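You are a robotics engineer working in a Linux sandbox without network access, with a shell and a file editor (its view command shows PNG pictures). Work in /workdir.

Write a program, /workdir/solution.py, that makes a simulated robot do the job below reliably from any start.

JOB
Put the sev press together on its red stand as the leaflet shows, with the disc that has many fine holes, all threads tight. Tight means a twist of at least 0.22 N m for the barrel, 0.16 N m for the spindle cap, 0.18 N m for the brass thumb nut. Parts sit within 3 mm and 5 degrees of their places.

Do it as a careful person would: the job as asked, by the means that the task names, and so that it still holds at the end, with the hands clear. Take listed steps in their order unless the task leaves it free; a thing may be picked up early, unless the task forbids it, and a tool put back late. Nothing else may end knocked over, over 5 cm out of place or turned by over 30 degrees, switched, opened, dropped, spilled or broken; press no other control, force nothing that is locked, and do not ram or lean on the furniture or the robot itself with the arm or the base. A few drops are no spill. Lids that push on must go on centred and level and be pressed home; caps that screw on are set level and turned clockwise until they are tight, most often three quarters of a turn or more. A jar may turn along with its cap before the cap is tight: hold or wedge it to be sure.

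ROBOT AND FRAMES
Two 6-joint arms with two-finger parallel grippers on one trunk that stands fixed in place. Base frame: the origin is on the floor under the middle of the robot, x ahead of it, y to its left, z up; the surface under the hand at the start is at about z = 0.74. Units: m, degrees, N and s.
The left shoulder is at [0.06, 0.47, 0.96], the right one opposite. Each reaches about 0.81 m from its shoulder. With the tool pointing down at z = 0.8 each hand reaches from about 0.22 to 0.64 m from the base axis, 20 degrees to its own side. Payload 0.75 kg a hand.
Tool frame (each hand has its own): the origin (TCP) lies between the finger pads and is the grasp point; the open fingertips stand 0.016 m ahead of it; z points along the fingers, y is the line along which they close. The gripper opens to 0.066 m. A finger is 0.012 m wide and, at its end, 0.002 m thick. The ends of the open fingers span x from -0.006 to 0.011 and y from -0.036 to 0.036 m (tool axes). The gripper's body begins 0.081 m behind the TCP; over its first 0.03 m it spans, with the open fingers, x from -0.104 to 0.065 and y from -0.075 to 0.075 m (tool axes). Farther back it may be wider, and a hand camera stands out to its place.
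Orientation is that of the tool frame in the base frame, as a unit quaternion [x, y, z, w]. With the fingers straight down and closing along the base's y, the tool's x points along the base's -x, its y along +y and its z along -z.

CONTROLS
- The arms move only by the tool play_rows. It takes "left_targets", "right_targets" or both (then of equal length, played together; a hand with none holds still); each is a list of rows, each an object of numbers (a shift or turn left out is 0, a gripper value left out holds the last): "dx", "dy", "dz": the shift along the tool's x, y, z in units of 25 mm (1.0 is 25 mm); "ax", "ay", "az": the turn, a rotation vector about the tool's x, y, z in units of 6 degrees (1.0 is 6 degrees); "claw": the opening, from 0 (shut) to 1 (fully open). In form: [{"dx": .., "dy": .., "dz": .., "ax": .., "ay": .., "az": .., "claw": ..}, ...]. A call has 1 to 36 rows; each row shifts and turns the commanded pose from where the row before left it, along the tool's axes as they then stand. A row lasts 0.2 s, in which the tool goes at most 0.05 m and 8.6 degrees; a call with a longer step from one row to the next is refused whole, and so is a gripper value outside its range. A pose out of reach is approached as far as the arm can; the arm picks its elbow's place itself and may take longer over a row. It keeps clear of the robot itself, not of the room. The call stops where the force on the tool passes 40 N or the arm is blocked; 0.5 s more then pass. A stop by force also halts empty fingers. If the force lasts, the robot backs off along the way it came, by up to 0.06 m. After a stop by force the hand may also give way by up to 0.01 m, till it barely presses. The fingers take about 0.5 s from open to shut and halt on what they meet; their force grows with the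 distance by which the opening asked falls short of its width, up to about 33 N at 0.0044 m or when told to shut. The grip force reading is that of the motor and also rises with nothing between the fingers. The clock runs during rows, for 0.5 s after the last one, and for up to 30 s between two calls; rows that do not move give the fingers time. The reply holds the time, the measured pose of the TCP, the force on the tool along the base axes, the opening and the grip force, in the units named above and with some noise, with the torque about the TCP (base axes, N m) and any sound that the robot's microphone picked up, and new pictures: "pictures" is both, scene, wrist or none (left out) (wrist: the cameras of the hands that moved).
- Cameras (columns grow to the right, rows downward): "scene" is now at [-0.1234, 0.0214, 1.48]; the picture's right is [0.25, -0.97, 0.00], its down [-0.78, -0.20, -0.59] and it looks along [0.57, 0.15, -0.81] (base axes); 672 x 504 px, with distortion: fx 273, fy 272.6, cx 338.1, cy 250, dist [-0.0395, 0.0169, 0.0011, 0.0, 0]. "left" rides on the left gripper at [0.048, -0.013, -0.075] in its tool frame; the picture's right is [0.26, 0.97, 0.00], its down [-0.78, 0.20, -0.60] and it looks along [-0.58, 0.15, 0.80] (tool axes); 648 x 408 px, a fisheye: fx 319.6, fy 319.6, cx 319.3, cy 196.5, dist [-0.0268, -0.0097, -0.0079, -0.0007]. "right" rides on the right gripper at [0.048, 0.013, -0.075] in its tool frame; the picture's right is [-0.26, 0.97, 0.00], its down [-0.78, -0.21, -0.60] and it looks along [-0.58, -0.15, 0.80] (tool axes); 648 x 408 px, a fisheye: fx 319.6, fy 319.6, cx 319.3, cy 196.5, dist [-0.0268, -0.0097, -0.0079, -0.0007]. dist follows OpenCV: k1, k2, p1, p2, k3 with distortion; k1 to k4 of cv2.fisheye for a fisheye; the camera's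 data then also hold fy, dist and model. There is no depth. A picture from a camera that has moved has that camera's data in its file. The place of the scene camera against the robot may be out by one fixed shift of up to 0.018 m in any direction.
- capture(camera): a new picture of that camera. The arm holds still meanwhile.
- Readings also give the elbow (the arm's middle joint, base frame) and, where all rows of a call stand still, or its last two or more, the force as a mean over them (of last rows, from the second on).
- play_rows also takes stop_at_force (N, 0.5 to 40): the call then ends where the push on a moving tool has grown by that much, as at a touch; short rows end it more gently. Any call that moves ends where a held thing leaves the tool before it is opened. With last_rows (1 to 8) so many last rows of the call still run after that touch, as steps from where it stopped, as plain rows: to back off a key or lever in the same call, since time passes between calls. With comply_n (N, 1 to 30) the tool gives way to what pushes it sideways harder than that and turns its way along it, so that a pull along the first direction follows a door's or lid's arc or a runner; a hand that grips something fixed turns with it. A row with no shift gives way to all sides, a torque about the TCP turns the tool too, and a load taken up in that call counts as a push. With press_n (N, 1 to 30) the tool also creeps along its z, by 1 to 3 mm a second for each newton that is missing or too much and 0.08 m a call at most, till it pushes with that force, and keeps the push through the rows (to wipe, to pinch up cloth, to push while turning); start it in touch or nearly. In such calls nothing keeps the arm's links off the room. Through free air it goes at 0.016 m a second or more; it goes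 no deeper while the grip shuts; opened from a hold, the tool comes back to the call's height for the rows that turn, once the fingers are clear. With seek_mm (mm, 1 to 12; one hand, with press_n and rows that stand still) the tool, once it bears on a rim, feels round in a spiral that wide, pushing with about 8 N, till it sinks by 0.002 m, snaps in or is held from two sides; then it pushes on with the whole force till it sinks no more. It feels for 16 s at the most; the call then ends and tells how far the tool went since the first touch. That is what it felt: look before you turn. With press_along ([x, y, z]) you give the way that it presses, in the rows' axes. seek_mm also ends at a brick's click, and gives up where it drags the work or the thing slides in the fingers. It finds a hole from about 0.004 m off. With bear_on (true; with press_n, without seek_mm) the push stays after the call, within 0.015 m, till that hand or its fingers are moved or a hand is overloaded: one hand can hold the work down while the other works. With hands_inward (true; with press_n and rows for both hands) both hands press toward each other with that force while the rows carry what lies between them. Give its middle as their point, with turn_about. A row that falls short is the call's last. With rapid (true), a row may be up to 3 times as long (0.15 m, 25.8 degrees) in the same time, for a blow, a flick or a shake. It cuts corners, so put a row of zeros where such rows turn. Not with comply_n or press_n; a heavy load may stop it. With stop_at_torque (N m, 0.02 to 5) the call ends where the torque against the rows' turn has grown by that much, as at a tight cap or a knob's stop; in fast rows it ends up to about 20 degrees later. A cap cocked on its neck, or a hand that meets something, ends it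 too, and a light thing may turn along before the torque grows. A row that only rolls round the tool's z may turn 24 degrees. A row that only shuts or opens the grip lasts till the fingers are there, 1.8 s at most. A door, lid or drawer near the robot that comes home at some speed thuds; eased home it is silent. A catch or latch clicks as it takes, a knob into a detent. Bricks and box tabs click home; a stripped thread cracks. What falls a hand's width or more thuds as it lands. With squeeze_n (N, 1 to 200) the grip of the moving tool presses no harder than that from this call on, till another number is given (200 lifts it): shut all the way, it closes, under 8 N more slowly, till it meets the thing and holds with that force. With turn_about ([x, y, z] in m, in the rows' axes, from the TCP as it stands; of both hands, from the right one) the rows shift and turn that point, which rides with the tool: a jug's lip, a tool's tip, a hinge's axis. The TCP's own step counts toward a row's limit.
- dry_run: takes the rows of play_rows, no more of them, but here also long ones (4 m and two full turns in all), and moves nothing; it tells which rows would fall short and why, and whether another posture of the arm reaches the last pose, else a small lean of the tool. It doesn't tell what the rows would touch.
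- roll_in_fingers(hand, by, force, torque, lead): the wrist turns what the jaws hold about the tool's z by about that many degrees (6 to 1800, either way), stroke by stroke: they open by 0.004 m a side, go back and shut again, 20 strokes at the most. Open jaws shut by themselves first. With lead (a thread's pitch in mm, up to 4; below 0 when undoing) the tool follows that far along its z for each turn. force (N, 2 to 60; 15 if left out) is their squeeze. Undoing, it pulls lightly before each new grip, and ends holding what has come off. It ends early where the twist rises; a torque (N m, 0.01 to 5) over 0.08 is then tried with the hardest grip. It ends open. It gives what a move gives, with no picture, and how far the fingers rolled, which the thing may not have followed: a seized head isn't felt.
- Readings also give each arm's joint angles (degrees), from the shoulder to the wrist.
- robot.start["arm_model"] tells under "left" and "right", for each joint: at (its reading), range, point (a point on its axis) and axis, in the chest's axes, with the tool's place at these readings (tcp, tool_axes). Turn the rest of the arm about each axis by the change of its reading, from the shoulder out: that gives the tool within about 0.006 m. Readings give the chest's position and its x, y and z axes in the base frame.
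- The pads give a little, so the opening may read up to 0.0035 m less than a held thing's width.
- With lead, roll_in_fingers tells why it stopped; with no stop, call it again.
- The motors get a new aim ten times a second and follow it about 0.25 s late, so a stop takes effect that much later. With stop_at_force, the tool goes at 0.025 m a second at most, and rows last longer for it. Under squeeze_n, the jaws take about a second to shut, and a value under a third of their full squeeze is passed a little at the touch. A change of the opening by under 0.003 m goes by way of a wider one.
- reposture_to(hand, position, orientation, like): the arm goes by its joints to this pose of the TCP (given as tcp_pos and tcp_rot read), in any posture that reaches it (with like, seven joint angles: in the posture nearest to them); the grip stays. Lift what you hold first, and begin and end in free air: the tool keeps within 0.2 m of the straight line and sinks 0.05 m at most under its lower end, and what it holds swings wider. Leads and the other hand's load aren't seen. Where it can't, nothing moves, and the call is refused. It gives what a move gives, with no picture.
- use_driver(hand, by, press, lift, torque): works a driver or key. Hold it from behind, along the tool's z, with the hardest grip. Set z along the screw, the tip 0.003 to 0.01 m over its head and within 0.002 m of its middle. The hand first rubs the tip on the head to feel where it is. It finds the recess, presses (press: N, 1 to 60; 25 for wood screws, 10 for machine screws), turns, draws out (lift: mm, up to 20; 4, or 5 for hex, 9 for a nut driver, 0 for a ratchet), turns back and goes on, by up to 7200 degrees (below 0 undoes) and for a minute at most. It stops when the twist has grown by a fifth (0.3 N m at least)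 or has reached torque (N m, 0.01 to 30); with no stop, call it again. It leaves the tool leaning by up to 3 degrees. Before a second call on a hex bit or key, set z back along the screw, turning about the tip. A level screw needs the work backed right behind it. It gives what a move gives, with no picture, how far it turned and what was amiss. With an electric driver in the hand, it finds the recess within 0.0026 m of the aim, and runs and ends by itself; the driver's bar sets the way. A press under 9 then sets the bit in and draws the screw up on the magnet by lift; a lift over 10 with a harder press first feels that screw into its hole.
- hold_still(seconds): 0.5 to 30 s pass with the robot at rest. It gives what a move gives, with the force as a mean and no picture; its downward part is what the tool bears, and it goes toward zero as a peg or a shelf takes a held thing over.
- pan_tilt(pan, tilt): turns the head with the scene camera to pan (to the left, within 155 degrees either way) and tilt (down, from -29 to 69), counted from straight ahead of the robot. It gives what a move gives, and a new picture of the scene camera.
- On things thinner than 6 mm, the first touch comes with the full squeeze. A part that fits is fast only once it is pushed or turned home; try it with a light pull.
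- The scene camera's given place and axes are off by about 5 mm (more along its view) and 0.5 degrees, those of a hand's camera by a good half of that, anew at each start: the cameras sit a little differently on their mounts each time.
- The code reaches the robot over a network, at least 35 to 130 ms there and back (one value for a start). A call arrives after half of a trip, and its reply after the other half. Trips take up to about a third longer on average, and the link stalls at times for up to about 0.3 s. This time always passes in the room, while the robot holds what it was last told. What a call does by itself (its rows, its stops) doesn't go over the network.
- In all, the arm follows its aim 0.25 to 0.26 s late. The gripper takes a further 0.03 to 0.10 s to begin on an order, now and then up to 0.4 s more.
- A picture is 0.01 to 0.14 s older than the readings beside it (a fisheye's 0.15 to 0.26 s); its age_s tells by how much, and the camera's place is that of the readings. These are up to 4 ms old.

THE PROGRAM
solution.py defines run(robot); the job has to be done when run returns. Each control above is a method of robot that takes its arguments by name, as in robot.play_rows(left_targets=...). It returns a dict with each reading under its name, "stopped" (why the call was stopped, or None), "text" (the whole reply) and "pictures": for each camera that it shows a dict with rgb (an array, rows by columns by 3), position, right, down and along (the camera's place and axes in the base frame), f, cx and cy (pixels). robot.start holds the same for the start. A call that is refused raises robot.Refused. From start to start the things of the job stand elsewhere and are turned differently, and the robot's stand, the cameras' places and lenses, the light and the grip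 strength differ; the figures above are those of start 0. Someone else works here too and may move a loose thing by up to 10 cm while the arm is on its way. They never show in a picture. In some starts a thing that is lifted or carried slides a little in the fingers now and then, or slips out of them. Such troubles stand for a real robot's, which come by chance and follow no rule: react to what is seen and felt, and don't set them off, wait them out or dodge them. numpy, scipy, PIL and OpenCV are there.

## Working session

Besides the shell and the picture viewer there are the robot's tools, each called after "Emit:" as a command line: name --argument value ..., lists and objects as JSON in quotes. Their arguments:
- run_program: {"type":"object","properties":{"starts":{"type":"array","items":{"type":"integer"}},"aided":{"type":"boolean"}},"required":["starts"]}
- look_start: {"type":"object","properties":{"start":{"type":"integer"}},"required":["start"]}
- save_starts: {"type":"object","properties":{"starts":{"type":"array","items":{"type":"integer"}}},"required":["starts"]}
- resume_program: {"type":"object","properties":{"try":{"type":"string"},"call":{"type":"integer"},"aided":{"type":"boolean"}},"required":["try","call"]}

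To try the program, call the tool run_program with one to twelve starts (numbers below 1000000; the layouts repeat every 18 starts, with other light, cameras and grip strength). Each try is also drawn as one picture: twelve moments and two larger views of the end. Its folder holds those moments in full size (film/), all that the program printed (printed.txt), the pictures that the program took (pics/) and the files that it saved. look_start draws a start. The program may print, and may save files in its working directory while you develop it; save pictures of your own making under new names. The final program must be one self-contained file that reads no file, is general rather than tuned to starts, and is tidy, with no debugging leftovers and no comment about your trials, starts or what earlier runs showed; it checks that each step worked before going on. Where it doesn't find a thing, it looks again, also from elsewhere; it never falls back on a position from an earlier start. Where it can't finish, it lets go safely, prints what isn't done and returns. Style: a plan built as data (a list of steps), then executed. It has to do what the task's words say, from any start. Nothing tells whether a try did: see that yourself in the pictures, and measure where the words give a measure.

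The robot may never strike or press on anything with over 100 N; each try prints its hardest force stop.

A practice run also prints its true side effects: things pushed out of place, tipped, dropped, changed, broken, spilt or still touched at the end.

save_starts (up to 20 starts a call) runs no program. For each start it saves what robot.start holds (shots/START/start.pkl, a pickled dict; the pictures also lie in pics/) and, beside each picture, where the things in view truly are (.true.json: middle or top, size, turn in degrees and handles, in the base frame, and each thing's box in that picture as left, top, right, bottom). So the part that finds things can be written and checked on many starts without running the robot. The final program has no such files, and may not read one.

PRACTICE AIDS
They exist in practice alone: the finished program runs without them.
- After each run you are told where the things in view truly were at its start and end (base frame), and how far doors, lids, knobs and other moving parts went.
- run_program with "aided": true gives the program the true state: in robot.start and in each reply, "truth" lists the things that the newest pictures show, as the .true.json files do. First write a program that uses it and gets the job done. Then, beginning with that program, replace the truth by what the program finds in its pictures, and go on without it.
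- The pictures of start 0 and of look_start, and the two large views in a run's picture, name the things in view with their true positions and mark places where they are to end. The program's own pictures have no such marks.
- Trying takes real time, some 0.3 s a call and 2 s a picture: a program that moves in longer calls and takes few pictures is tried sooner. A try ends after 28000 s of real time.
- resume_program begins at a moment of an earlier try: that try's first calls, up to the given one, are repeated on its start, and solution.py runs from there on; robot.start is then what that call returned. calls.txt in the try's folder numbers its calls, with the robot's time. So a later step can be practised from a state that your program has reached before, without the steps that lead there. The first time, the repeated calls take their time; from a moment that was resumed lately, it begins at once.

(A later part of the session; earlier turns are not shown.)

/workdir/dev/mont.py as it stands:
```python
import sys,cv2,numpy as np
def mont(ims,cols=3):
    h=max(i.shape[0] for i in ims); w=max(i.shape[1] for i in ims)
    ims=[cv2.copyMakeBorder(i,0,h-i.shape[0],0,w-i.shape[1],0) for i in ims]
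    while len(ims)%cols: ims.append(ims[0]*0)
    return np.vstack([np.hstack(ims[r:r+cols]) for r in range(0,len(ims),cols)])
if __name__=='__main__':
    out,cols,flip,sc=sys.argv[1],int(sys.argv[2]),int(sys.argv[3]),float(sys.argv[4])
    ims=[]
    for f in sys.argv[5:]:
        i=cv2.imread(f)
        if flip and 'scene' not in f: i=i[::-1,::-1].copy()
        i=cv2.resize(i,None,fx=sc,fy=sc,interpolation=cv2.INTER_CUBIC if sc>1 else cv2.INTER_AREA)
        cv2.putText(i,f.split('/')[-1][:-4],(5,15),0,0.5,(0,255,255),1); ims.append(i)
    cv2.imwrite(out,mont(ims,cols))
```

View /workdir/pics/m.png

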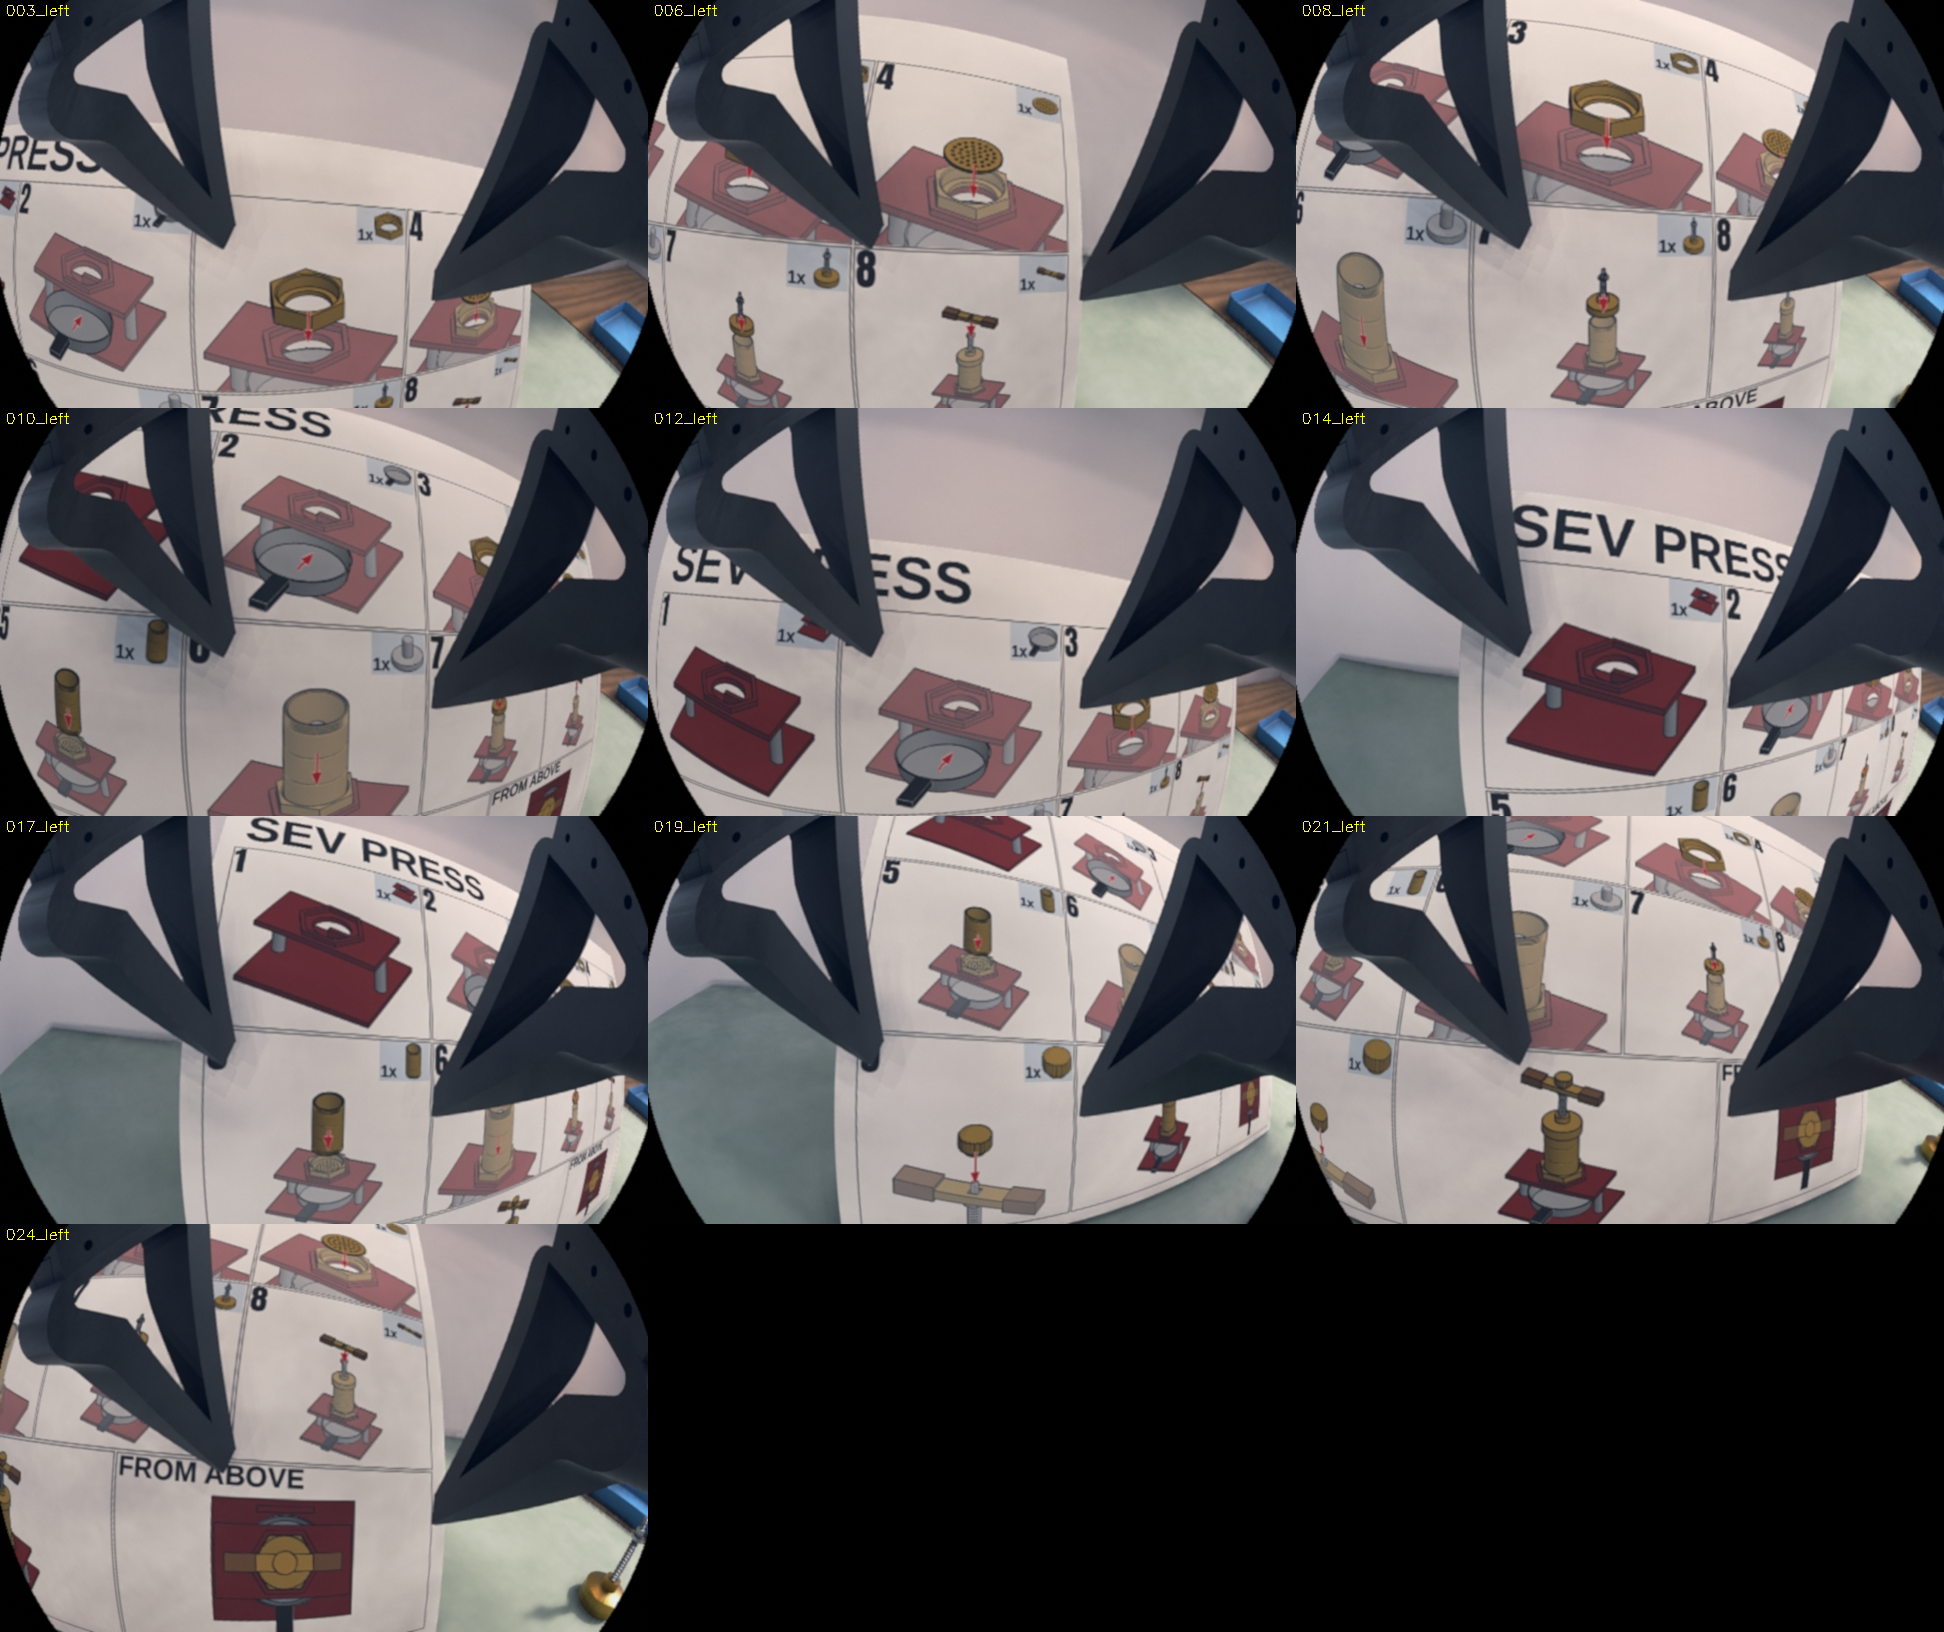

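View /workdir/pics/m2.png

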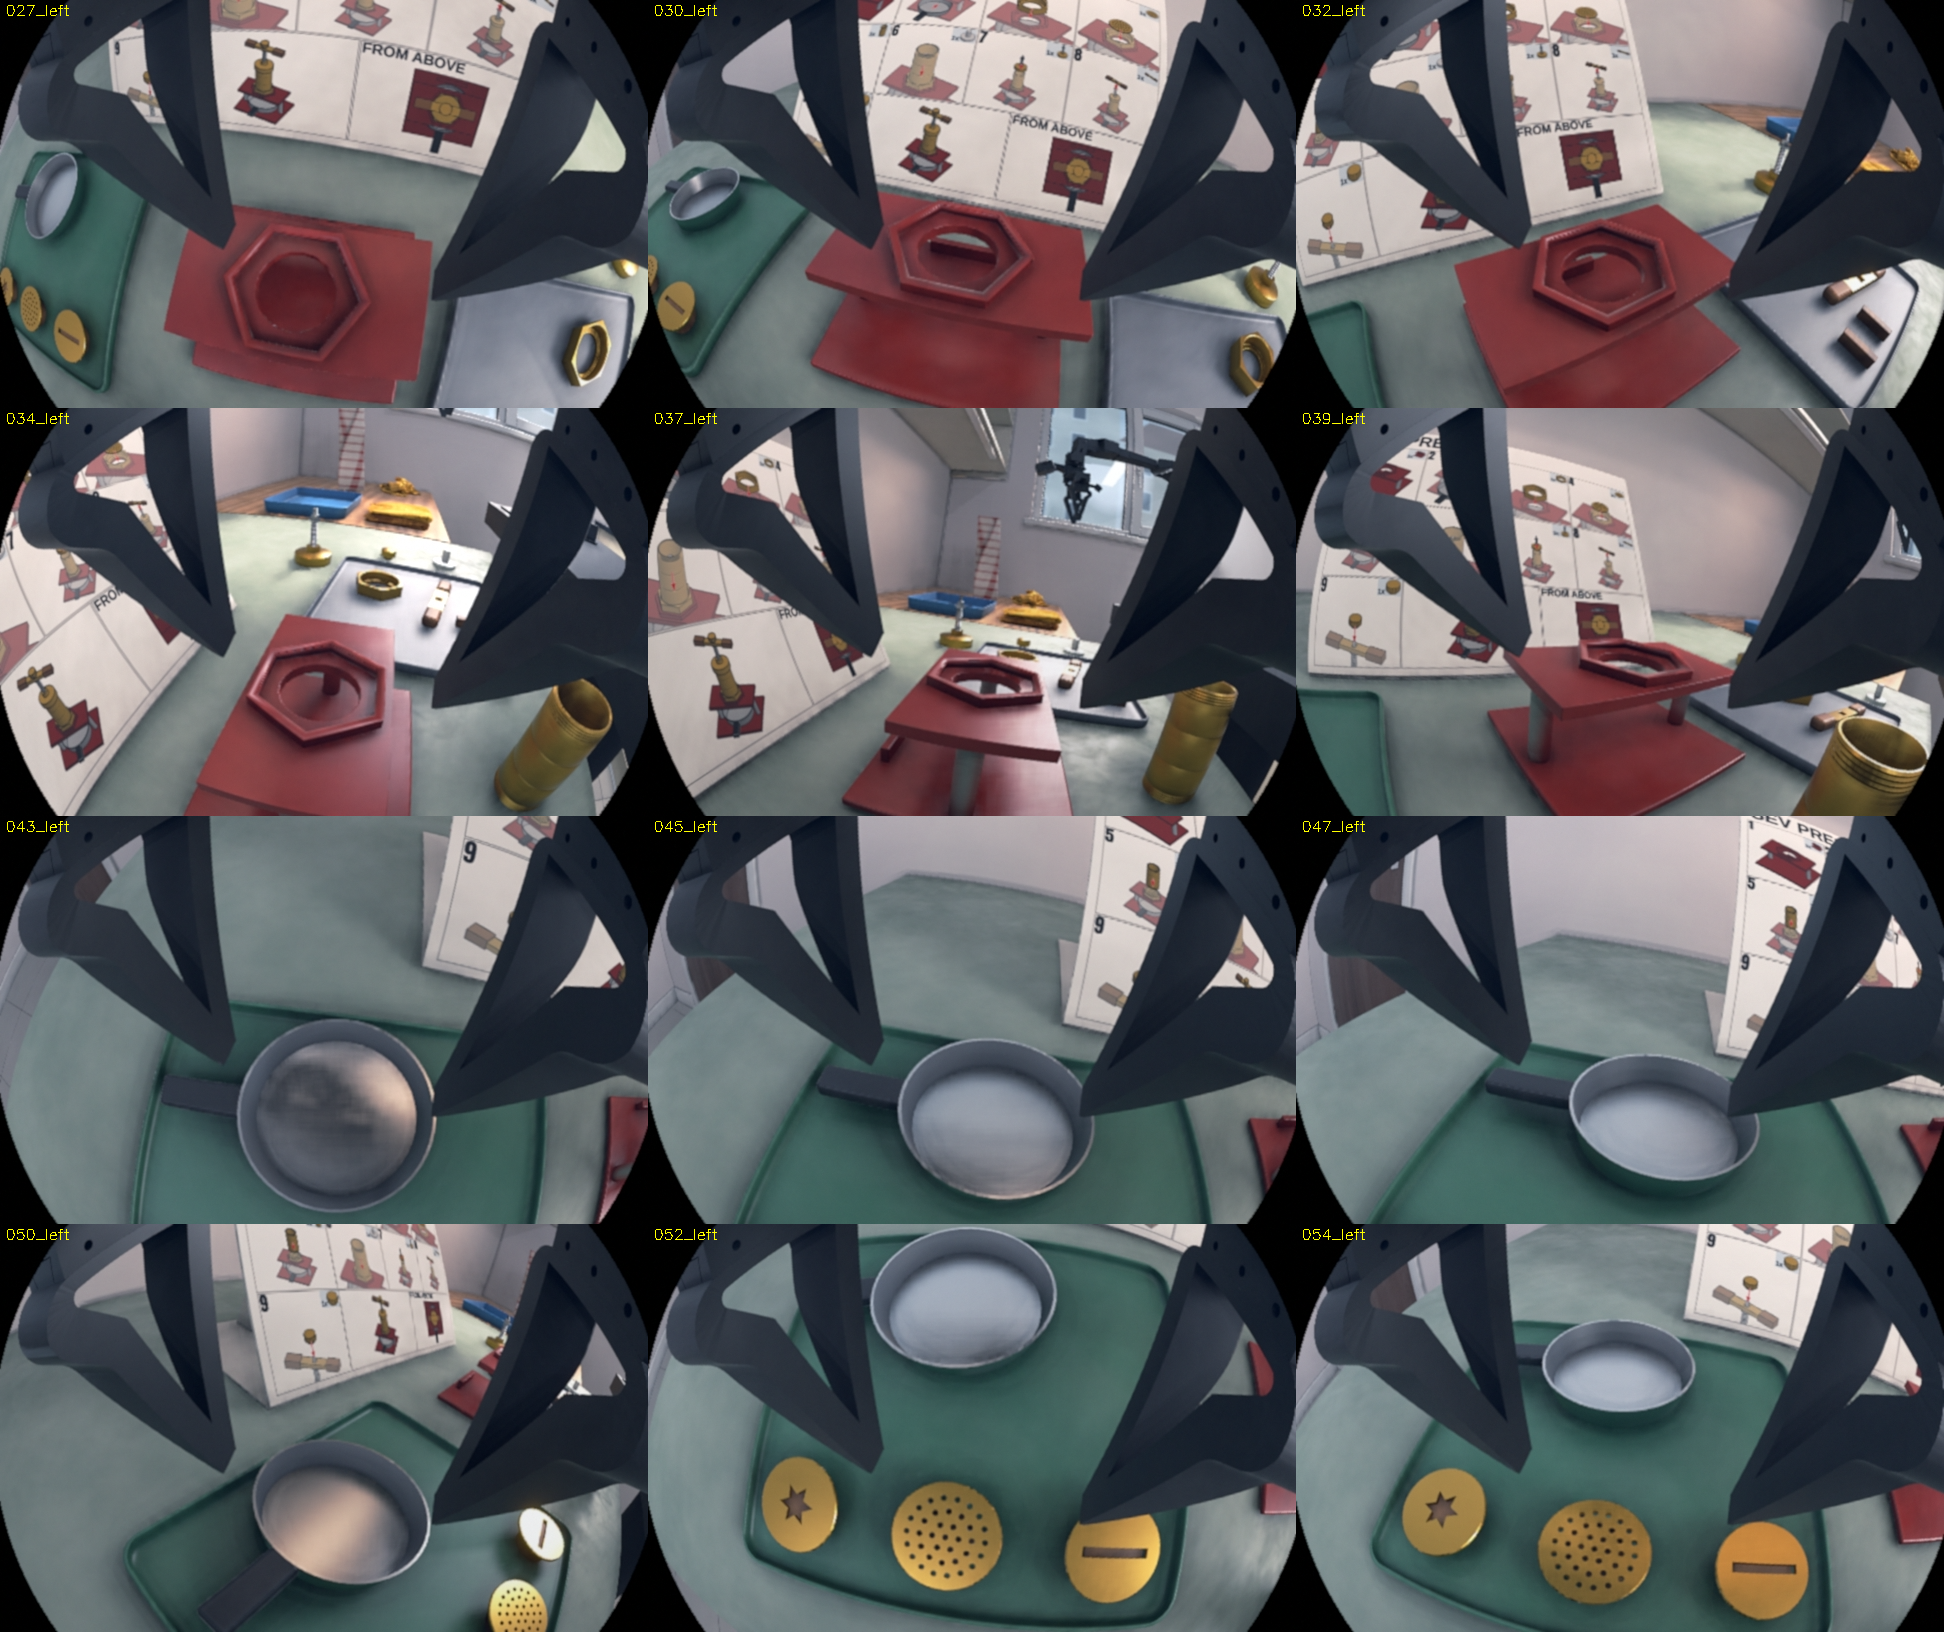

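```bash
cd /workdir; d=runs/004_start7/pics; python3 dev/mont.py pics/m.png 3 1 1 $d/{057,063,067}_left.png $d/{072,077,081,087,091,098,101,108,114}_right.png; sed -n 1,75p runs/004_start7/printed.txt | cut -c1-210 | awk 'NR%3==0'
```

```text
no reach leaf [0.6681 0.1305 0.9876] [29.9968 65.8004  5.     -2.8687 78.7082  4.6059]
 left t 8.7 cmd [0.6217 0.3284 0.9276] err mm [  4.7  -3.8 -16.4] rot [-0.1  2.2 -0.2] F [21.3, -4.3, -1.5] T [0.11, 0.41, -0.11] w 0.066 0.1 q [11.6, 29.8, 0.0, 82.2, 13.7, 36.6, -22.1] None
 left t 12.1 cmd [0.6165 0.4282 0.9276] err mm [ -0.7  -1.3 -16. ] rot [-0.6  2.2 -0. ] F [19.6, 1.4, -2.7] T [0.02, 0.34, -0.11] w 0.066 0.1 q [-0.9, 26.0, 0.0, 88.5, 25.0, 38.1, -41.7] None
 left t 16.5 cmd [0.5837 0.1361 0.8476] err mm [-2.2  0.2  3.5] rot [-0.3  0.2 -0.2] F [-15.9, 11.2, 1.7] T [-0.24, -0.21, -0.05] w 0.066 0.0 q [34.2, 40.1, 0.0, 76.9, -10.2, 28.9, 16.6] None
 left t 21.9 cmd [0.3896 0.2008 0.8772] err mm [ 0.1  0.8 -7. ] rot [0.5 1.2 0.3] F [10.6, -10.0, -3.0] T [0.25, 0.23, 0.11] w 0.066 0.2 q [45.6, 15.0, 0.0, 110.6, -20.3, 43.2, 59.3] None
 left t 27.1 cmd [0.4251 0.323  0.8544] err mm [ 3.6 -3.1  5.6] rot [ 0.  -0.5 -0.2] F [3.5, -0.2, 3.9] T [0.31, -0.22, 0.18] w 0.066 0.0 q [1.4, 20.8, 0.0, 115.9, 56.3, 58.1, -126.9] None
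 left t 33.2 cmd [0.4653 0.5216 0.8481] err mm [-4.7 -6.1 -3.6] rot [-1.   0.1 -0.2] F [-15.8, -1.3, 0.8] T [-0.05, -0.39, 0.06] w 0.066 0.0 q [-6.1, 29.2, 0.0, 92.0, -0.8, 73.9, -6.2] None
 left t 38.4 cmd [0.419  0.562  0.8406] err mm [16.3 -5.4  0.8] rot [-1.3 11.   0.2] F [-12.8, -4.6, 1.1] T [0.07, -0.25, 0.16] w 0.066 0.0 q [-21.7, 22.3, 0.0, 105.5, 19.3, 61.2, -90.4] None
 left t 44.1 cmd [0.3032 0.4804 0.7998] err mm [14.3 -4.4 23. ] rot [-0.7 14.1 -0.5] F [11.5, -0.7, -2.0] T [-0.19, 0.33, -0.13] w 0.066 0.0 q [-3.0, -6.5, 0.0, 157.5, 33.4, 3.9, -36.1] None
 left t 50.7 cmd [0.2907 0.1911 0.8765] err mm [30.3  0.3 26.9] rot [-0.3 13.2  0.5] F [-11.6, 12.2, -2.3] T [-0.21, -0.38, 0.07] w 0.066 0.1 q [42.7, 28.1, 0.0, 84.8, 8.0, 93.9, -4.6] None
 left t 56.6 cmd [0.3  0.55 1.05] err mm [70.9 -4.3 16.8] rot [-1.1 12.9 -0.8] F [-13.2, -2.8, -8.3] T [0.01, -0.35, -0.04] w 0.066 0.1 q [-12.6, 0.9, 0.0, 88.7, -1.9, 103.3, -13.5] None
 right t 60.4 cmd [ 0.4349 -0.0433  0.8039] err mm [-2.2 -3.9  5. ] rot [ 0.2 -0.3 -0.6] F [-17.2, -19.5, 0.5] T [0.35, -0.17, -0.04] w 0.0661 0.1 q [48.6, 52.8, 0.0, 53.8, -0.1, 73.1, 9.2] None
 right t 65.4 cmd [ 0.36 -0.2   0.98] err mm [ 2.7  2.7 -8.8] rot [-1.8  1.9 -0.1] F [-2.1, -0.9, -8.8] T [0.2, -0.37, -0.03] w 0.0661 0.1 q [42.0, 12.9, 0.0, 90.3, 0.0, 79.5, 12.1] None
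 right t 70.2 cmd [ 0.3383 -0.0413  0.8056] err mm [ 1.7 -9.8 -3.5] rot [-2.   1.3 -0.6] F [9.0, 14.8, -6.6] T [-0.18, 0.17, -0.08] w 0.0661 0.0 q [58.8, 32.8, 0.0, 95.9, -11.1, 35.3, 27.4] None
 right t 75.5 cmd [ 0.4464 -0.1785  0.787 ] err mm [-4.  -5.3 12.3] rot [-0.1  0.4 -0.7] F [-18.7, -13.6, 3.1] T [0.3, -0.28, -0.12] w 0.0661 0.0 q [37.0, 48.6, 0.0, 65.9, -0.5, 83.0, -2.3] None
 right t 79.4 cmd [ 0.4147 -0.2052  0.7872] err mm [ 1.8 -2.4  2.8] rot [-5.8  7.6  0. ] F [10.0, 7.3, -8.4] T [-0.02, 0.43, 0.18] w 0.0661 0.0 q [35.1, 23.6, 0.0, 122.5, 37.3, 4.6, -41.2] None
 right t 84.7 cmd [ 0.3319 -0.2013  0.8079] err mm [ 8.1 -1.6 14.2] rot [-6.3  7.2 -0.7] F [10.8, 11.1, -3.7] T [-0.14, 0.25, 0.0] w 0.0661 0.0 q [43.4, 25.8, 0.0, 102.3, 0.5, 61.5, 3.7] None
 right t 89.7 cmd [ 0.36 -0.2   0.98] err mm [29.3 20.4 12.8] rot [-6.3  7.7  0.1] F [-14.3, -12.9, -6.1] T [0.04, -0.23, 0.03] w 0.0661 0.0 q [41.3, 23.5, 0.0, 70.6, 0.2, 95.8, 11.1] None
 right t 92.9 cmd [ 0.5155 -0.1371  0.8619] err mm [-34.9 -13.7  16.2] rot [-7.8  9.2 -3.1] F [16.6, 12.9, -1.7] T [-0.03, 0.17, 0.0] w 0.0661 0.1 q [37.4, 34.1, 0.0, 75.2, -0.5, 62.7, 0.7] None
```

View /workdir/pics/m.png

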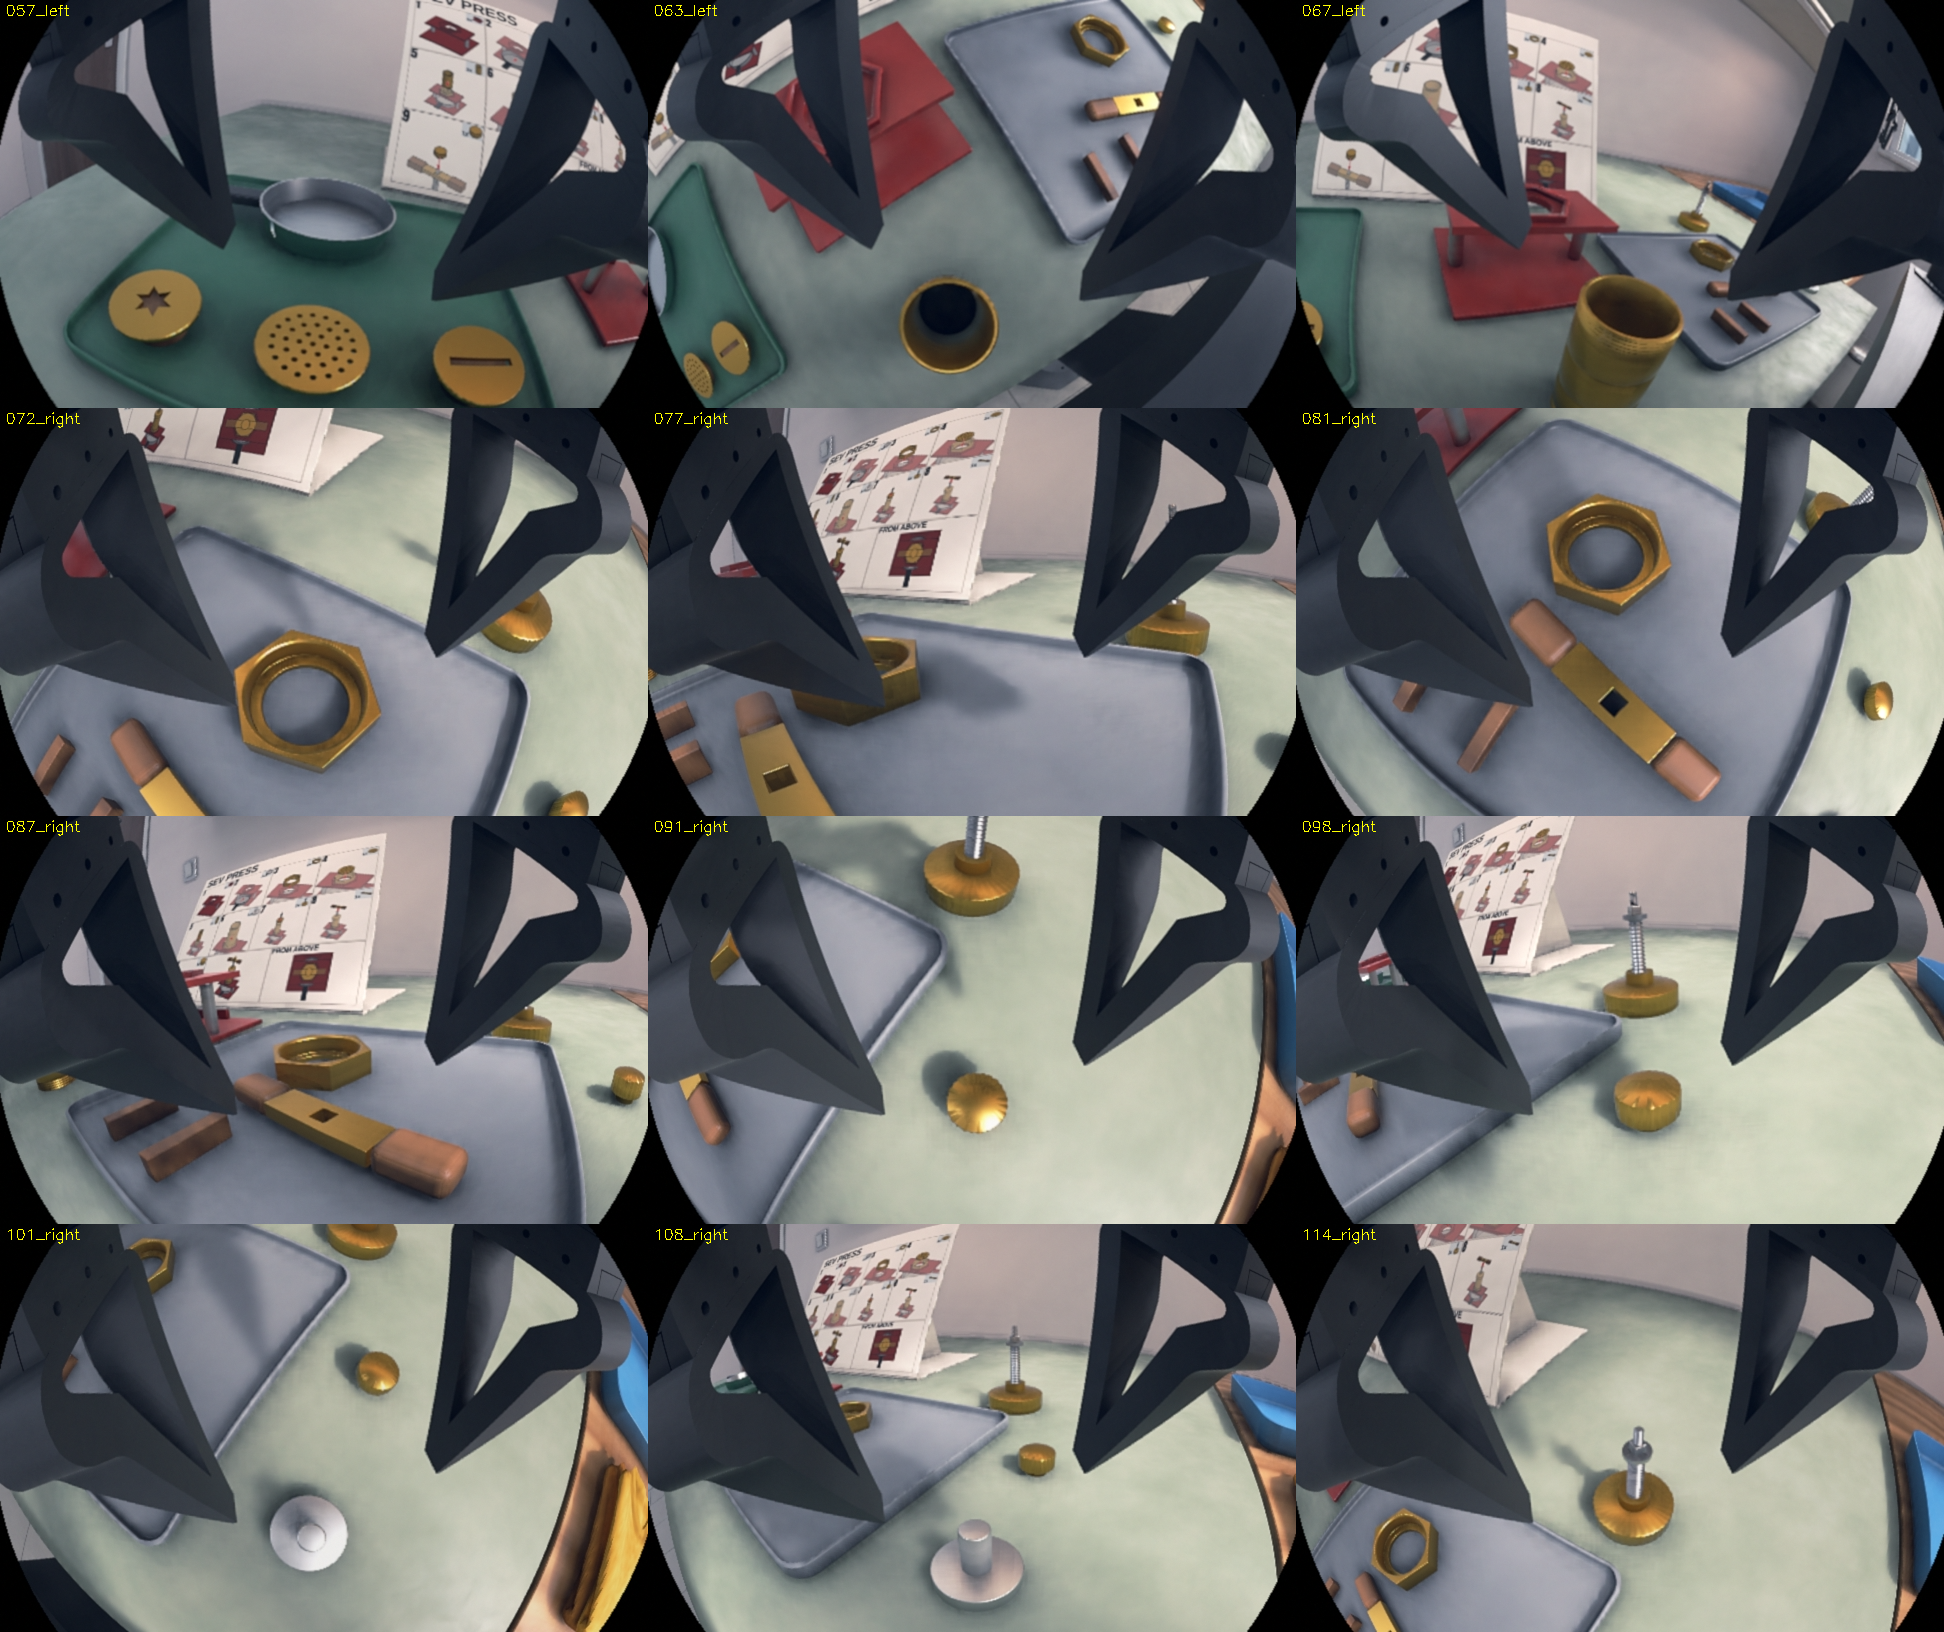

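```bash
cd /workdir
python3 -c "
import pickle,numpy as np
st,log=pickle.load(open('runs/004_start7/log.pkl','rb'))
tag,c,r,last=log[11]
print(tag,c,r.keys(),r['taken']); 
for t in r['truth']: print(t)
print({k:v for k,v in r['pictures'][c].items() if k!='rgb'})
print(last['text'][-900:])
"
python3 dev/mont.py pics/m.png 6 1 0.5 shots/{0,1,2,3,4,5,6,7,8,9,10,11,12,13,14,15,16,17}/pics/000_{left,right}.png
```

```text
stand left dict_keys(['stopped', 'text', 'taken', 'truth', 'pictures']) 
{'name': 'press stand', 'centre': [0.442, 0.215, 0.776], 'size': [0.15, 0.132, 0.072], 'yaw': -85.0, 'tilt': 0, 'foot_top_z': [0.74, 0.812]}
{'name': 'catch pan', 'centre': [0.449, 0.533, 0.755], 'size': [0.101, 0.148, 0.022], 'yaw': -171.0, 'tilt': 0, 'foot_top_z': [0.744, 0.766]}
{'name': 'six-sided ring', 'centre': [0.434, -0.051, 0.752], 'size': [0.067, 0.058, 0.016], 'yaw': -17.0, 'tilt': 0, 'foot_top_z': [0.744, 0.76]}
{'name': 'fine-holed disc', 'centre': [0.328, 0.485, 0.759], 'size': [0.049, 0.049, 0.002], 'yaw': -84.0, 'tilt': 0, 'foot_top_z': [0.758, 0.76]}
{'name': 'piston', 'centre': [0.331, -0.209, 0.756], 'size': [0.043, 0.043, 0.032], 'yaw': -134.0, 'tilt': 0, 'foot_top_z': [0.74, 0.772]}
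{'name': 'cross handle', 'centre': [0.354, -0.036, 0.751], 'size': [0.124, 0.02, 0.014], 'yaw': 77.0, 'tilt': 0, 'foot_top_z': [0.744, 0.758]}
{'name': 'barrel', 'centre': [0.285, 0.213, 0.784], 'size': [0.05, 0.05, 0.088], 'yaw': -152.0, 'tilt': 0, 'foot_top_z': [0.74, 0.828]}
{'name': 'spindle cap', 'centre': [0.548, -0.123, 0.784], 'size': [0.058, 0.058, 0.087], 'yaw': -34.0, 'tilt': 0, 'foot_top_z': [0.74, 0.827]}
{'name': 'brass thumb nut', 'centre': [0.433, -0.195, 0.749], 'size': [0.026, 0.026, 0.018], 'yaw': 28.0, 'tilt': 0, 'foot_top_z': [0.74, 0.758]}
{'name': 'slit disc', 'centre': [0.337, 0.407, 0.759], 'size': [0.049, 0.049, 0.002], 'yaw': -84.0, 'tilt': 0, 'foot_top_z': [0.758, 0.76]}
{'name': 'grey tray', 'centre': [0.386, -0.019, 0.748], 'size': [0.25, 0.23, 0.016], 'yaw': -91.0, 'tilt': 0, 'foot_top_z': [0.74, 0.756]}
{'name': 'leaflet', 'centre': [0.671, 0.27, 0.873], 'size': [0.42, 0.193, 0.265], 'yaw': -87.0, 'tilt': 0, 'foot_top_z': [0.74, 1.005]}
{'name': 'folded yellow t-shirt', 'centre': [0.433, -0.509, 0.77], 'size': [0.163, 0.178, 0.02], 'yaw': -89.0, 'tilt': 0, 'foot_top_z': [0.758, 0.782]}
{'name': 'green tray', 'centre': [0.4, 0.492, 0.749], 'size': [0.25, 0.23, 0.018], 'yaw': -84.0, 'tilt': 0, 'foot_top_z': [0.74, 0.758]}
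{'name': 'folded yellow t-shirt', 'centre': [0.437, -0.505, 0.75], 'size': [0.163, 0.178, 0.02], 'yaw': -91.0, 'tilt': 0, 'foot_top_z': [0.738, 0.762]}
{'name': 'star disc', 'centre': [0.32, 0.562, 0.759], 'size': [0.049, 0.049, 0.002], 'yaw': -84.0, 'tilt': 0, 'foot_top_z': [0.758, 0.76]}
{'position': array([0.3194, 0.1883, 0.9251]), 'right': array([-0.2433,  0.9672, -0.0726]), 'down': array([0.5367, 0.1965, 0.8205]), 'along': array([ 0.8079,  0.1606, -0.5669]), 'f': 319.6, 'cx': 319.3, 'cy': 196.5, 'fy': 319.6, 'dist': array([-0.0268, -0.0097, -0.0079, -0.0007]), 'model': 'fisheye', 'age_s': 0.174}
time_s: 21.9
left_tcp_pos: [0.3897, 0.2016, 0.8702]
left_tcp_rot: [-0.002, 0.987, 0.005, 0.163]
left_contact_force: [10.6, -10.0, -3.0]
left_torque: [0.25, 0.23, 0.11]
left_width: 0.066
left_grasp_force: 0.2
left_joint angles: [45.6, 15.0, 0.0, 110.6, -20.3, 43.2, 59.3]
left_elbow: [0.1579, 0.372, 1.2327]
right_tcp_pos: [0.3537, -0.4008, 1.0467]
right_tcp_rot: [0.002, 1.0, 0.004, -0.003]
right_contact_force: [7.5, 1.3, 0.5]
right_torque: [-0.1, 0.02, -0.05]
right_width: 0.0661
right_grasp_force: 0.0
right_joint angles: [12.9, -10.6, 0.0, 104.3, 0.6, 86.6, 13.0]
right_elbow: [0.0616, -0.4673, 1.267]
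left joints allow a turn about the tool's z of: [230.0, -110.0]
chest position: [-0.0001, -0.0001, 0.96]
chest axes: [[1.0, 0.0, 0.0], [0.0, 1.0, 0.0], [0.0, 0.0, 1.0]]
head pan, tilt: [6.6, 54.1]
```

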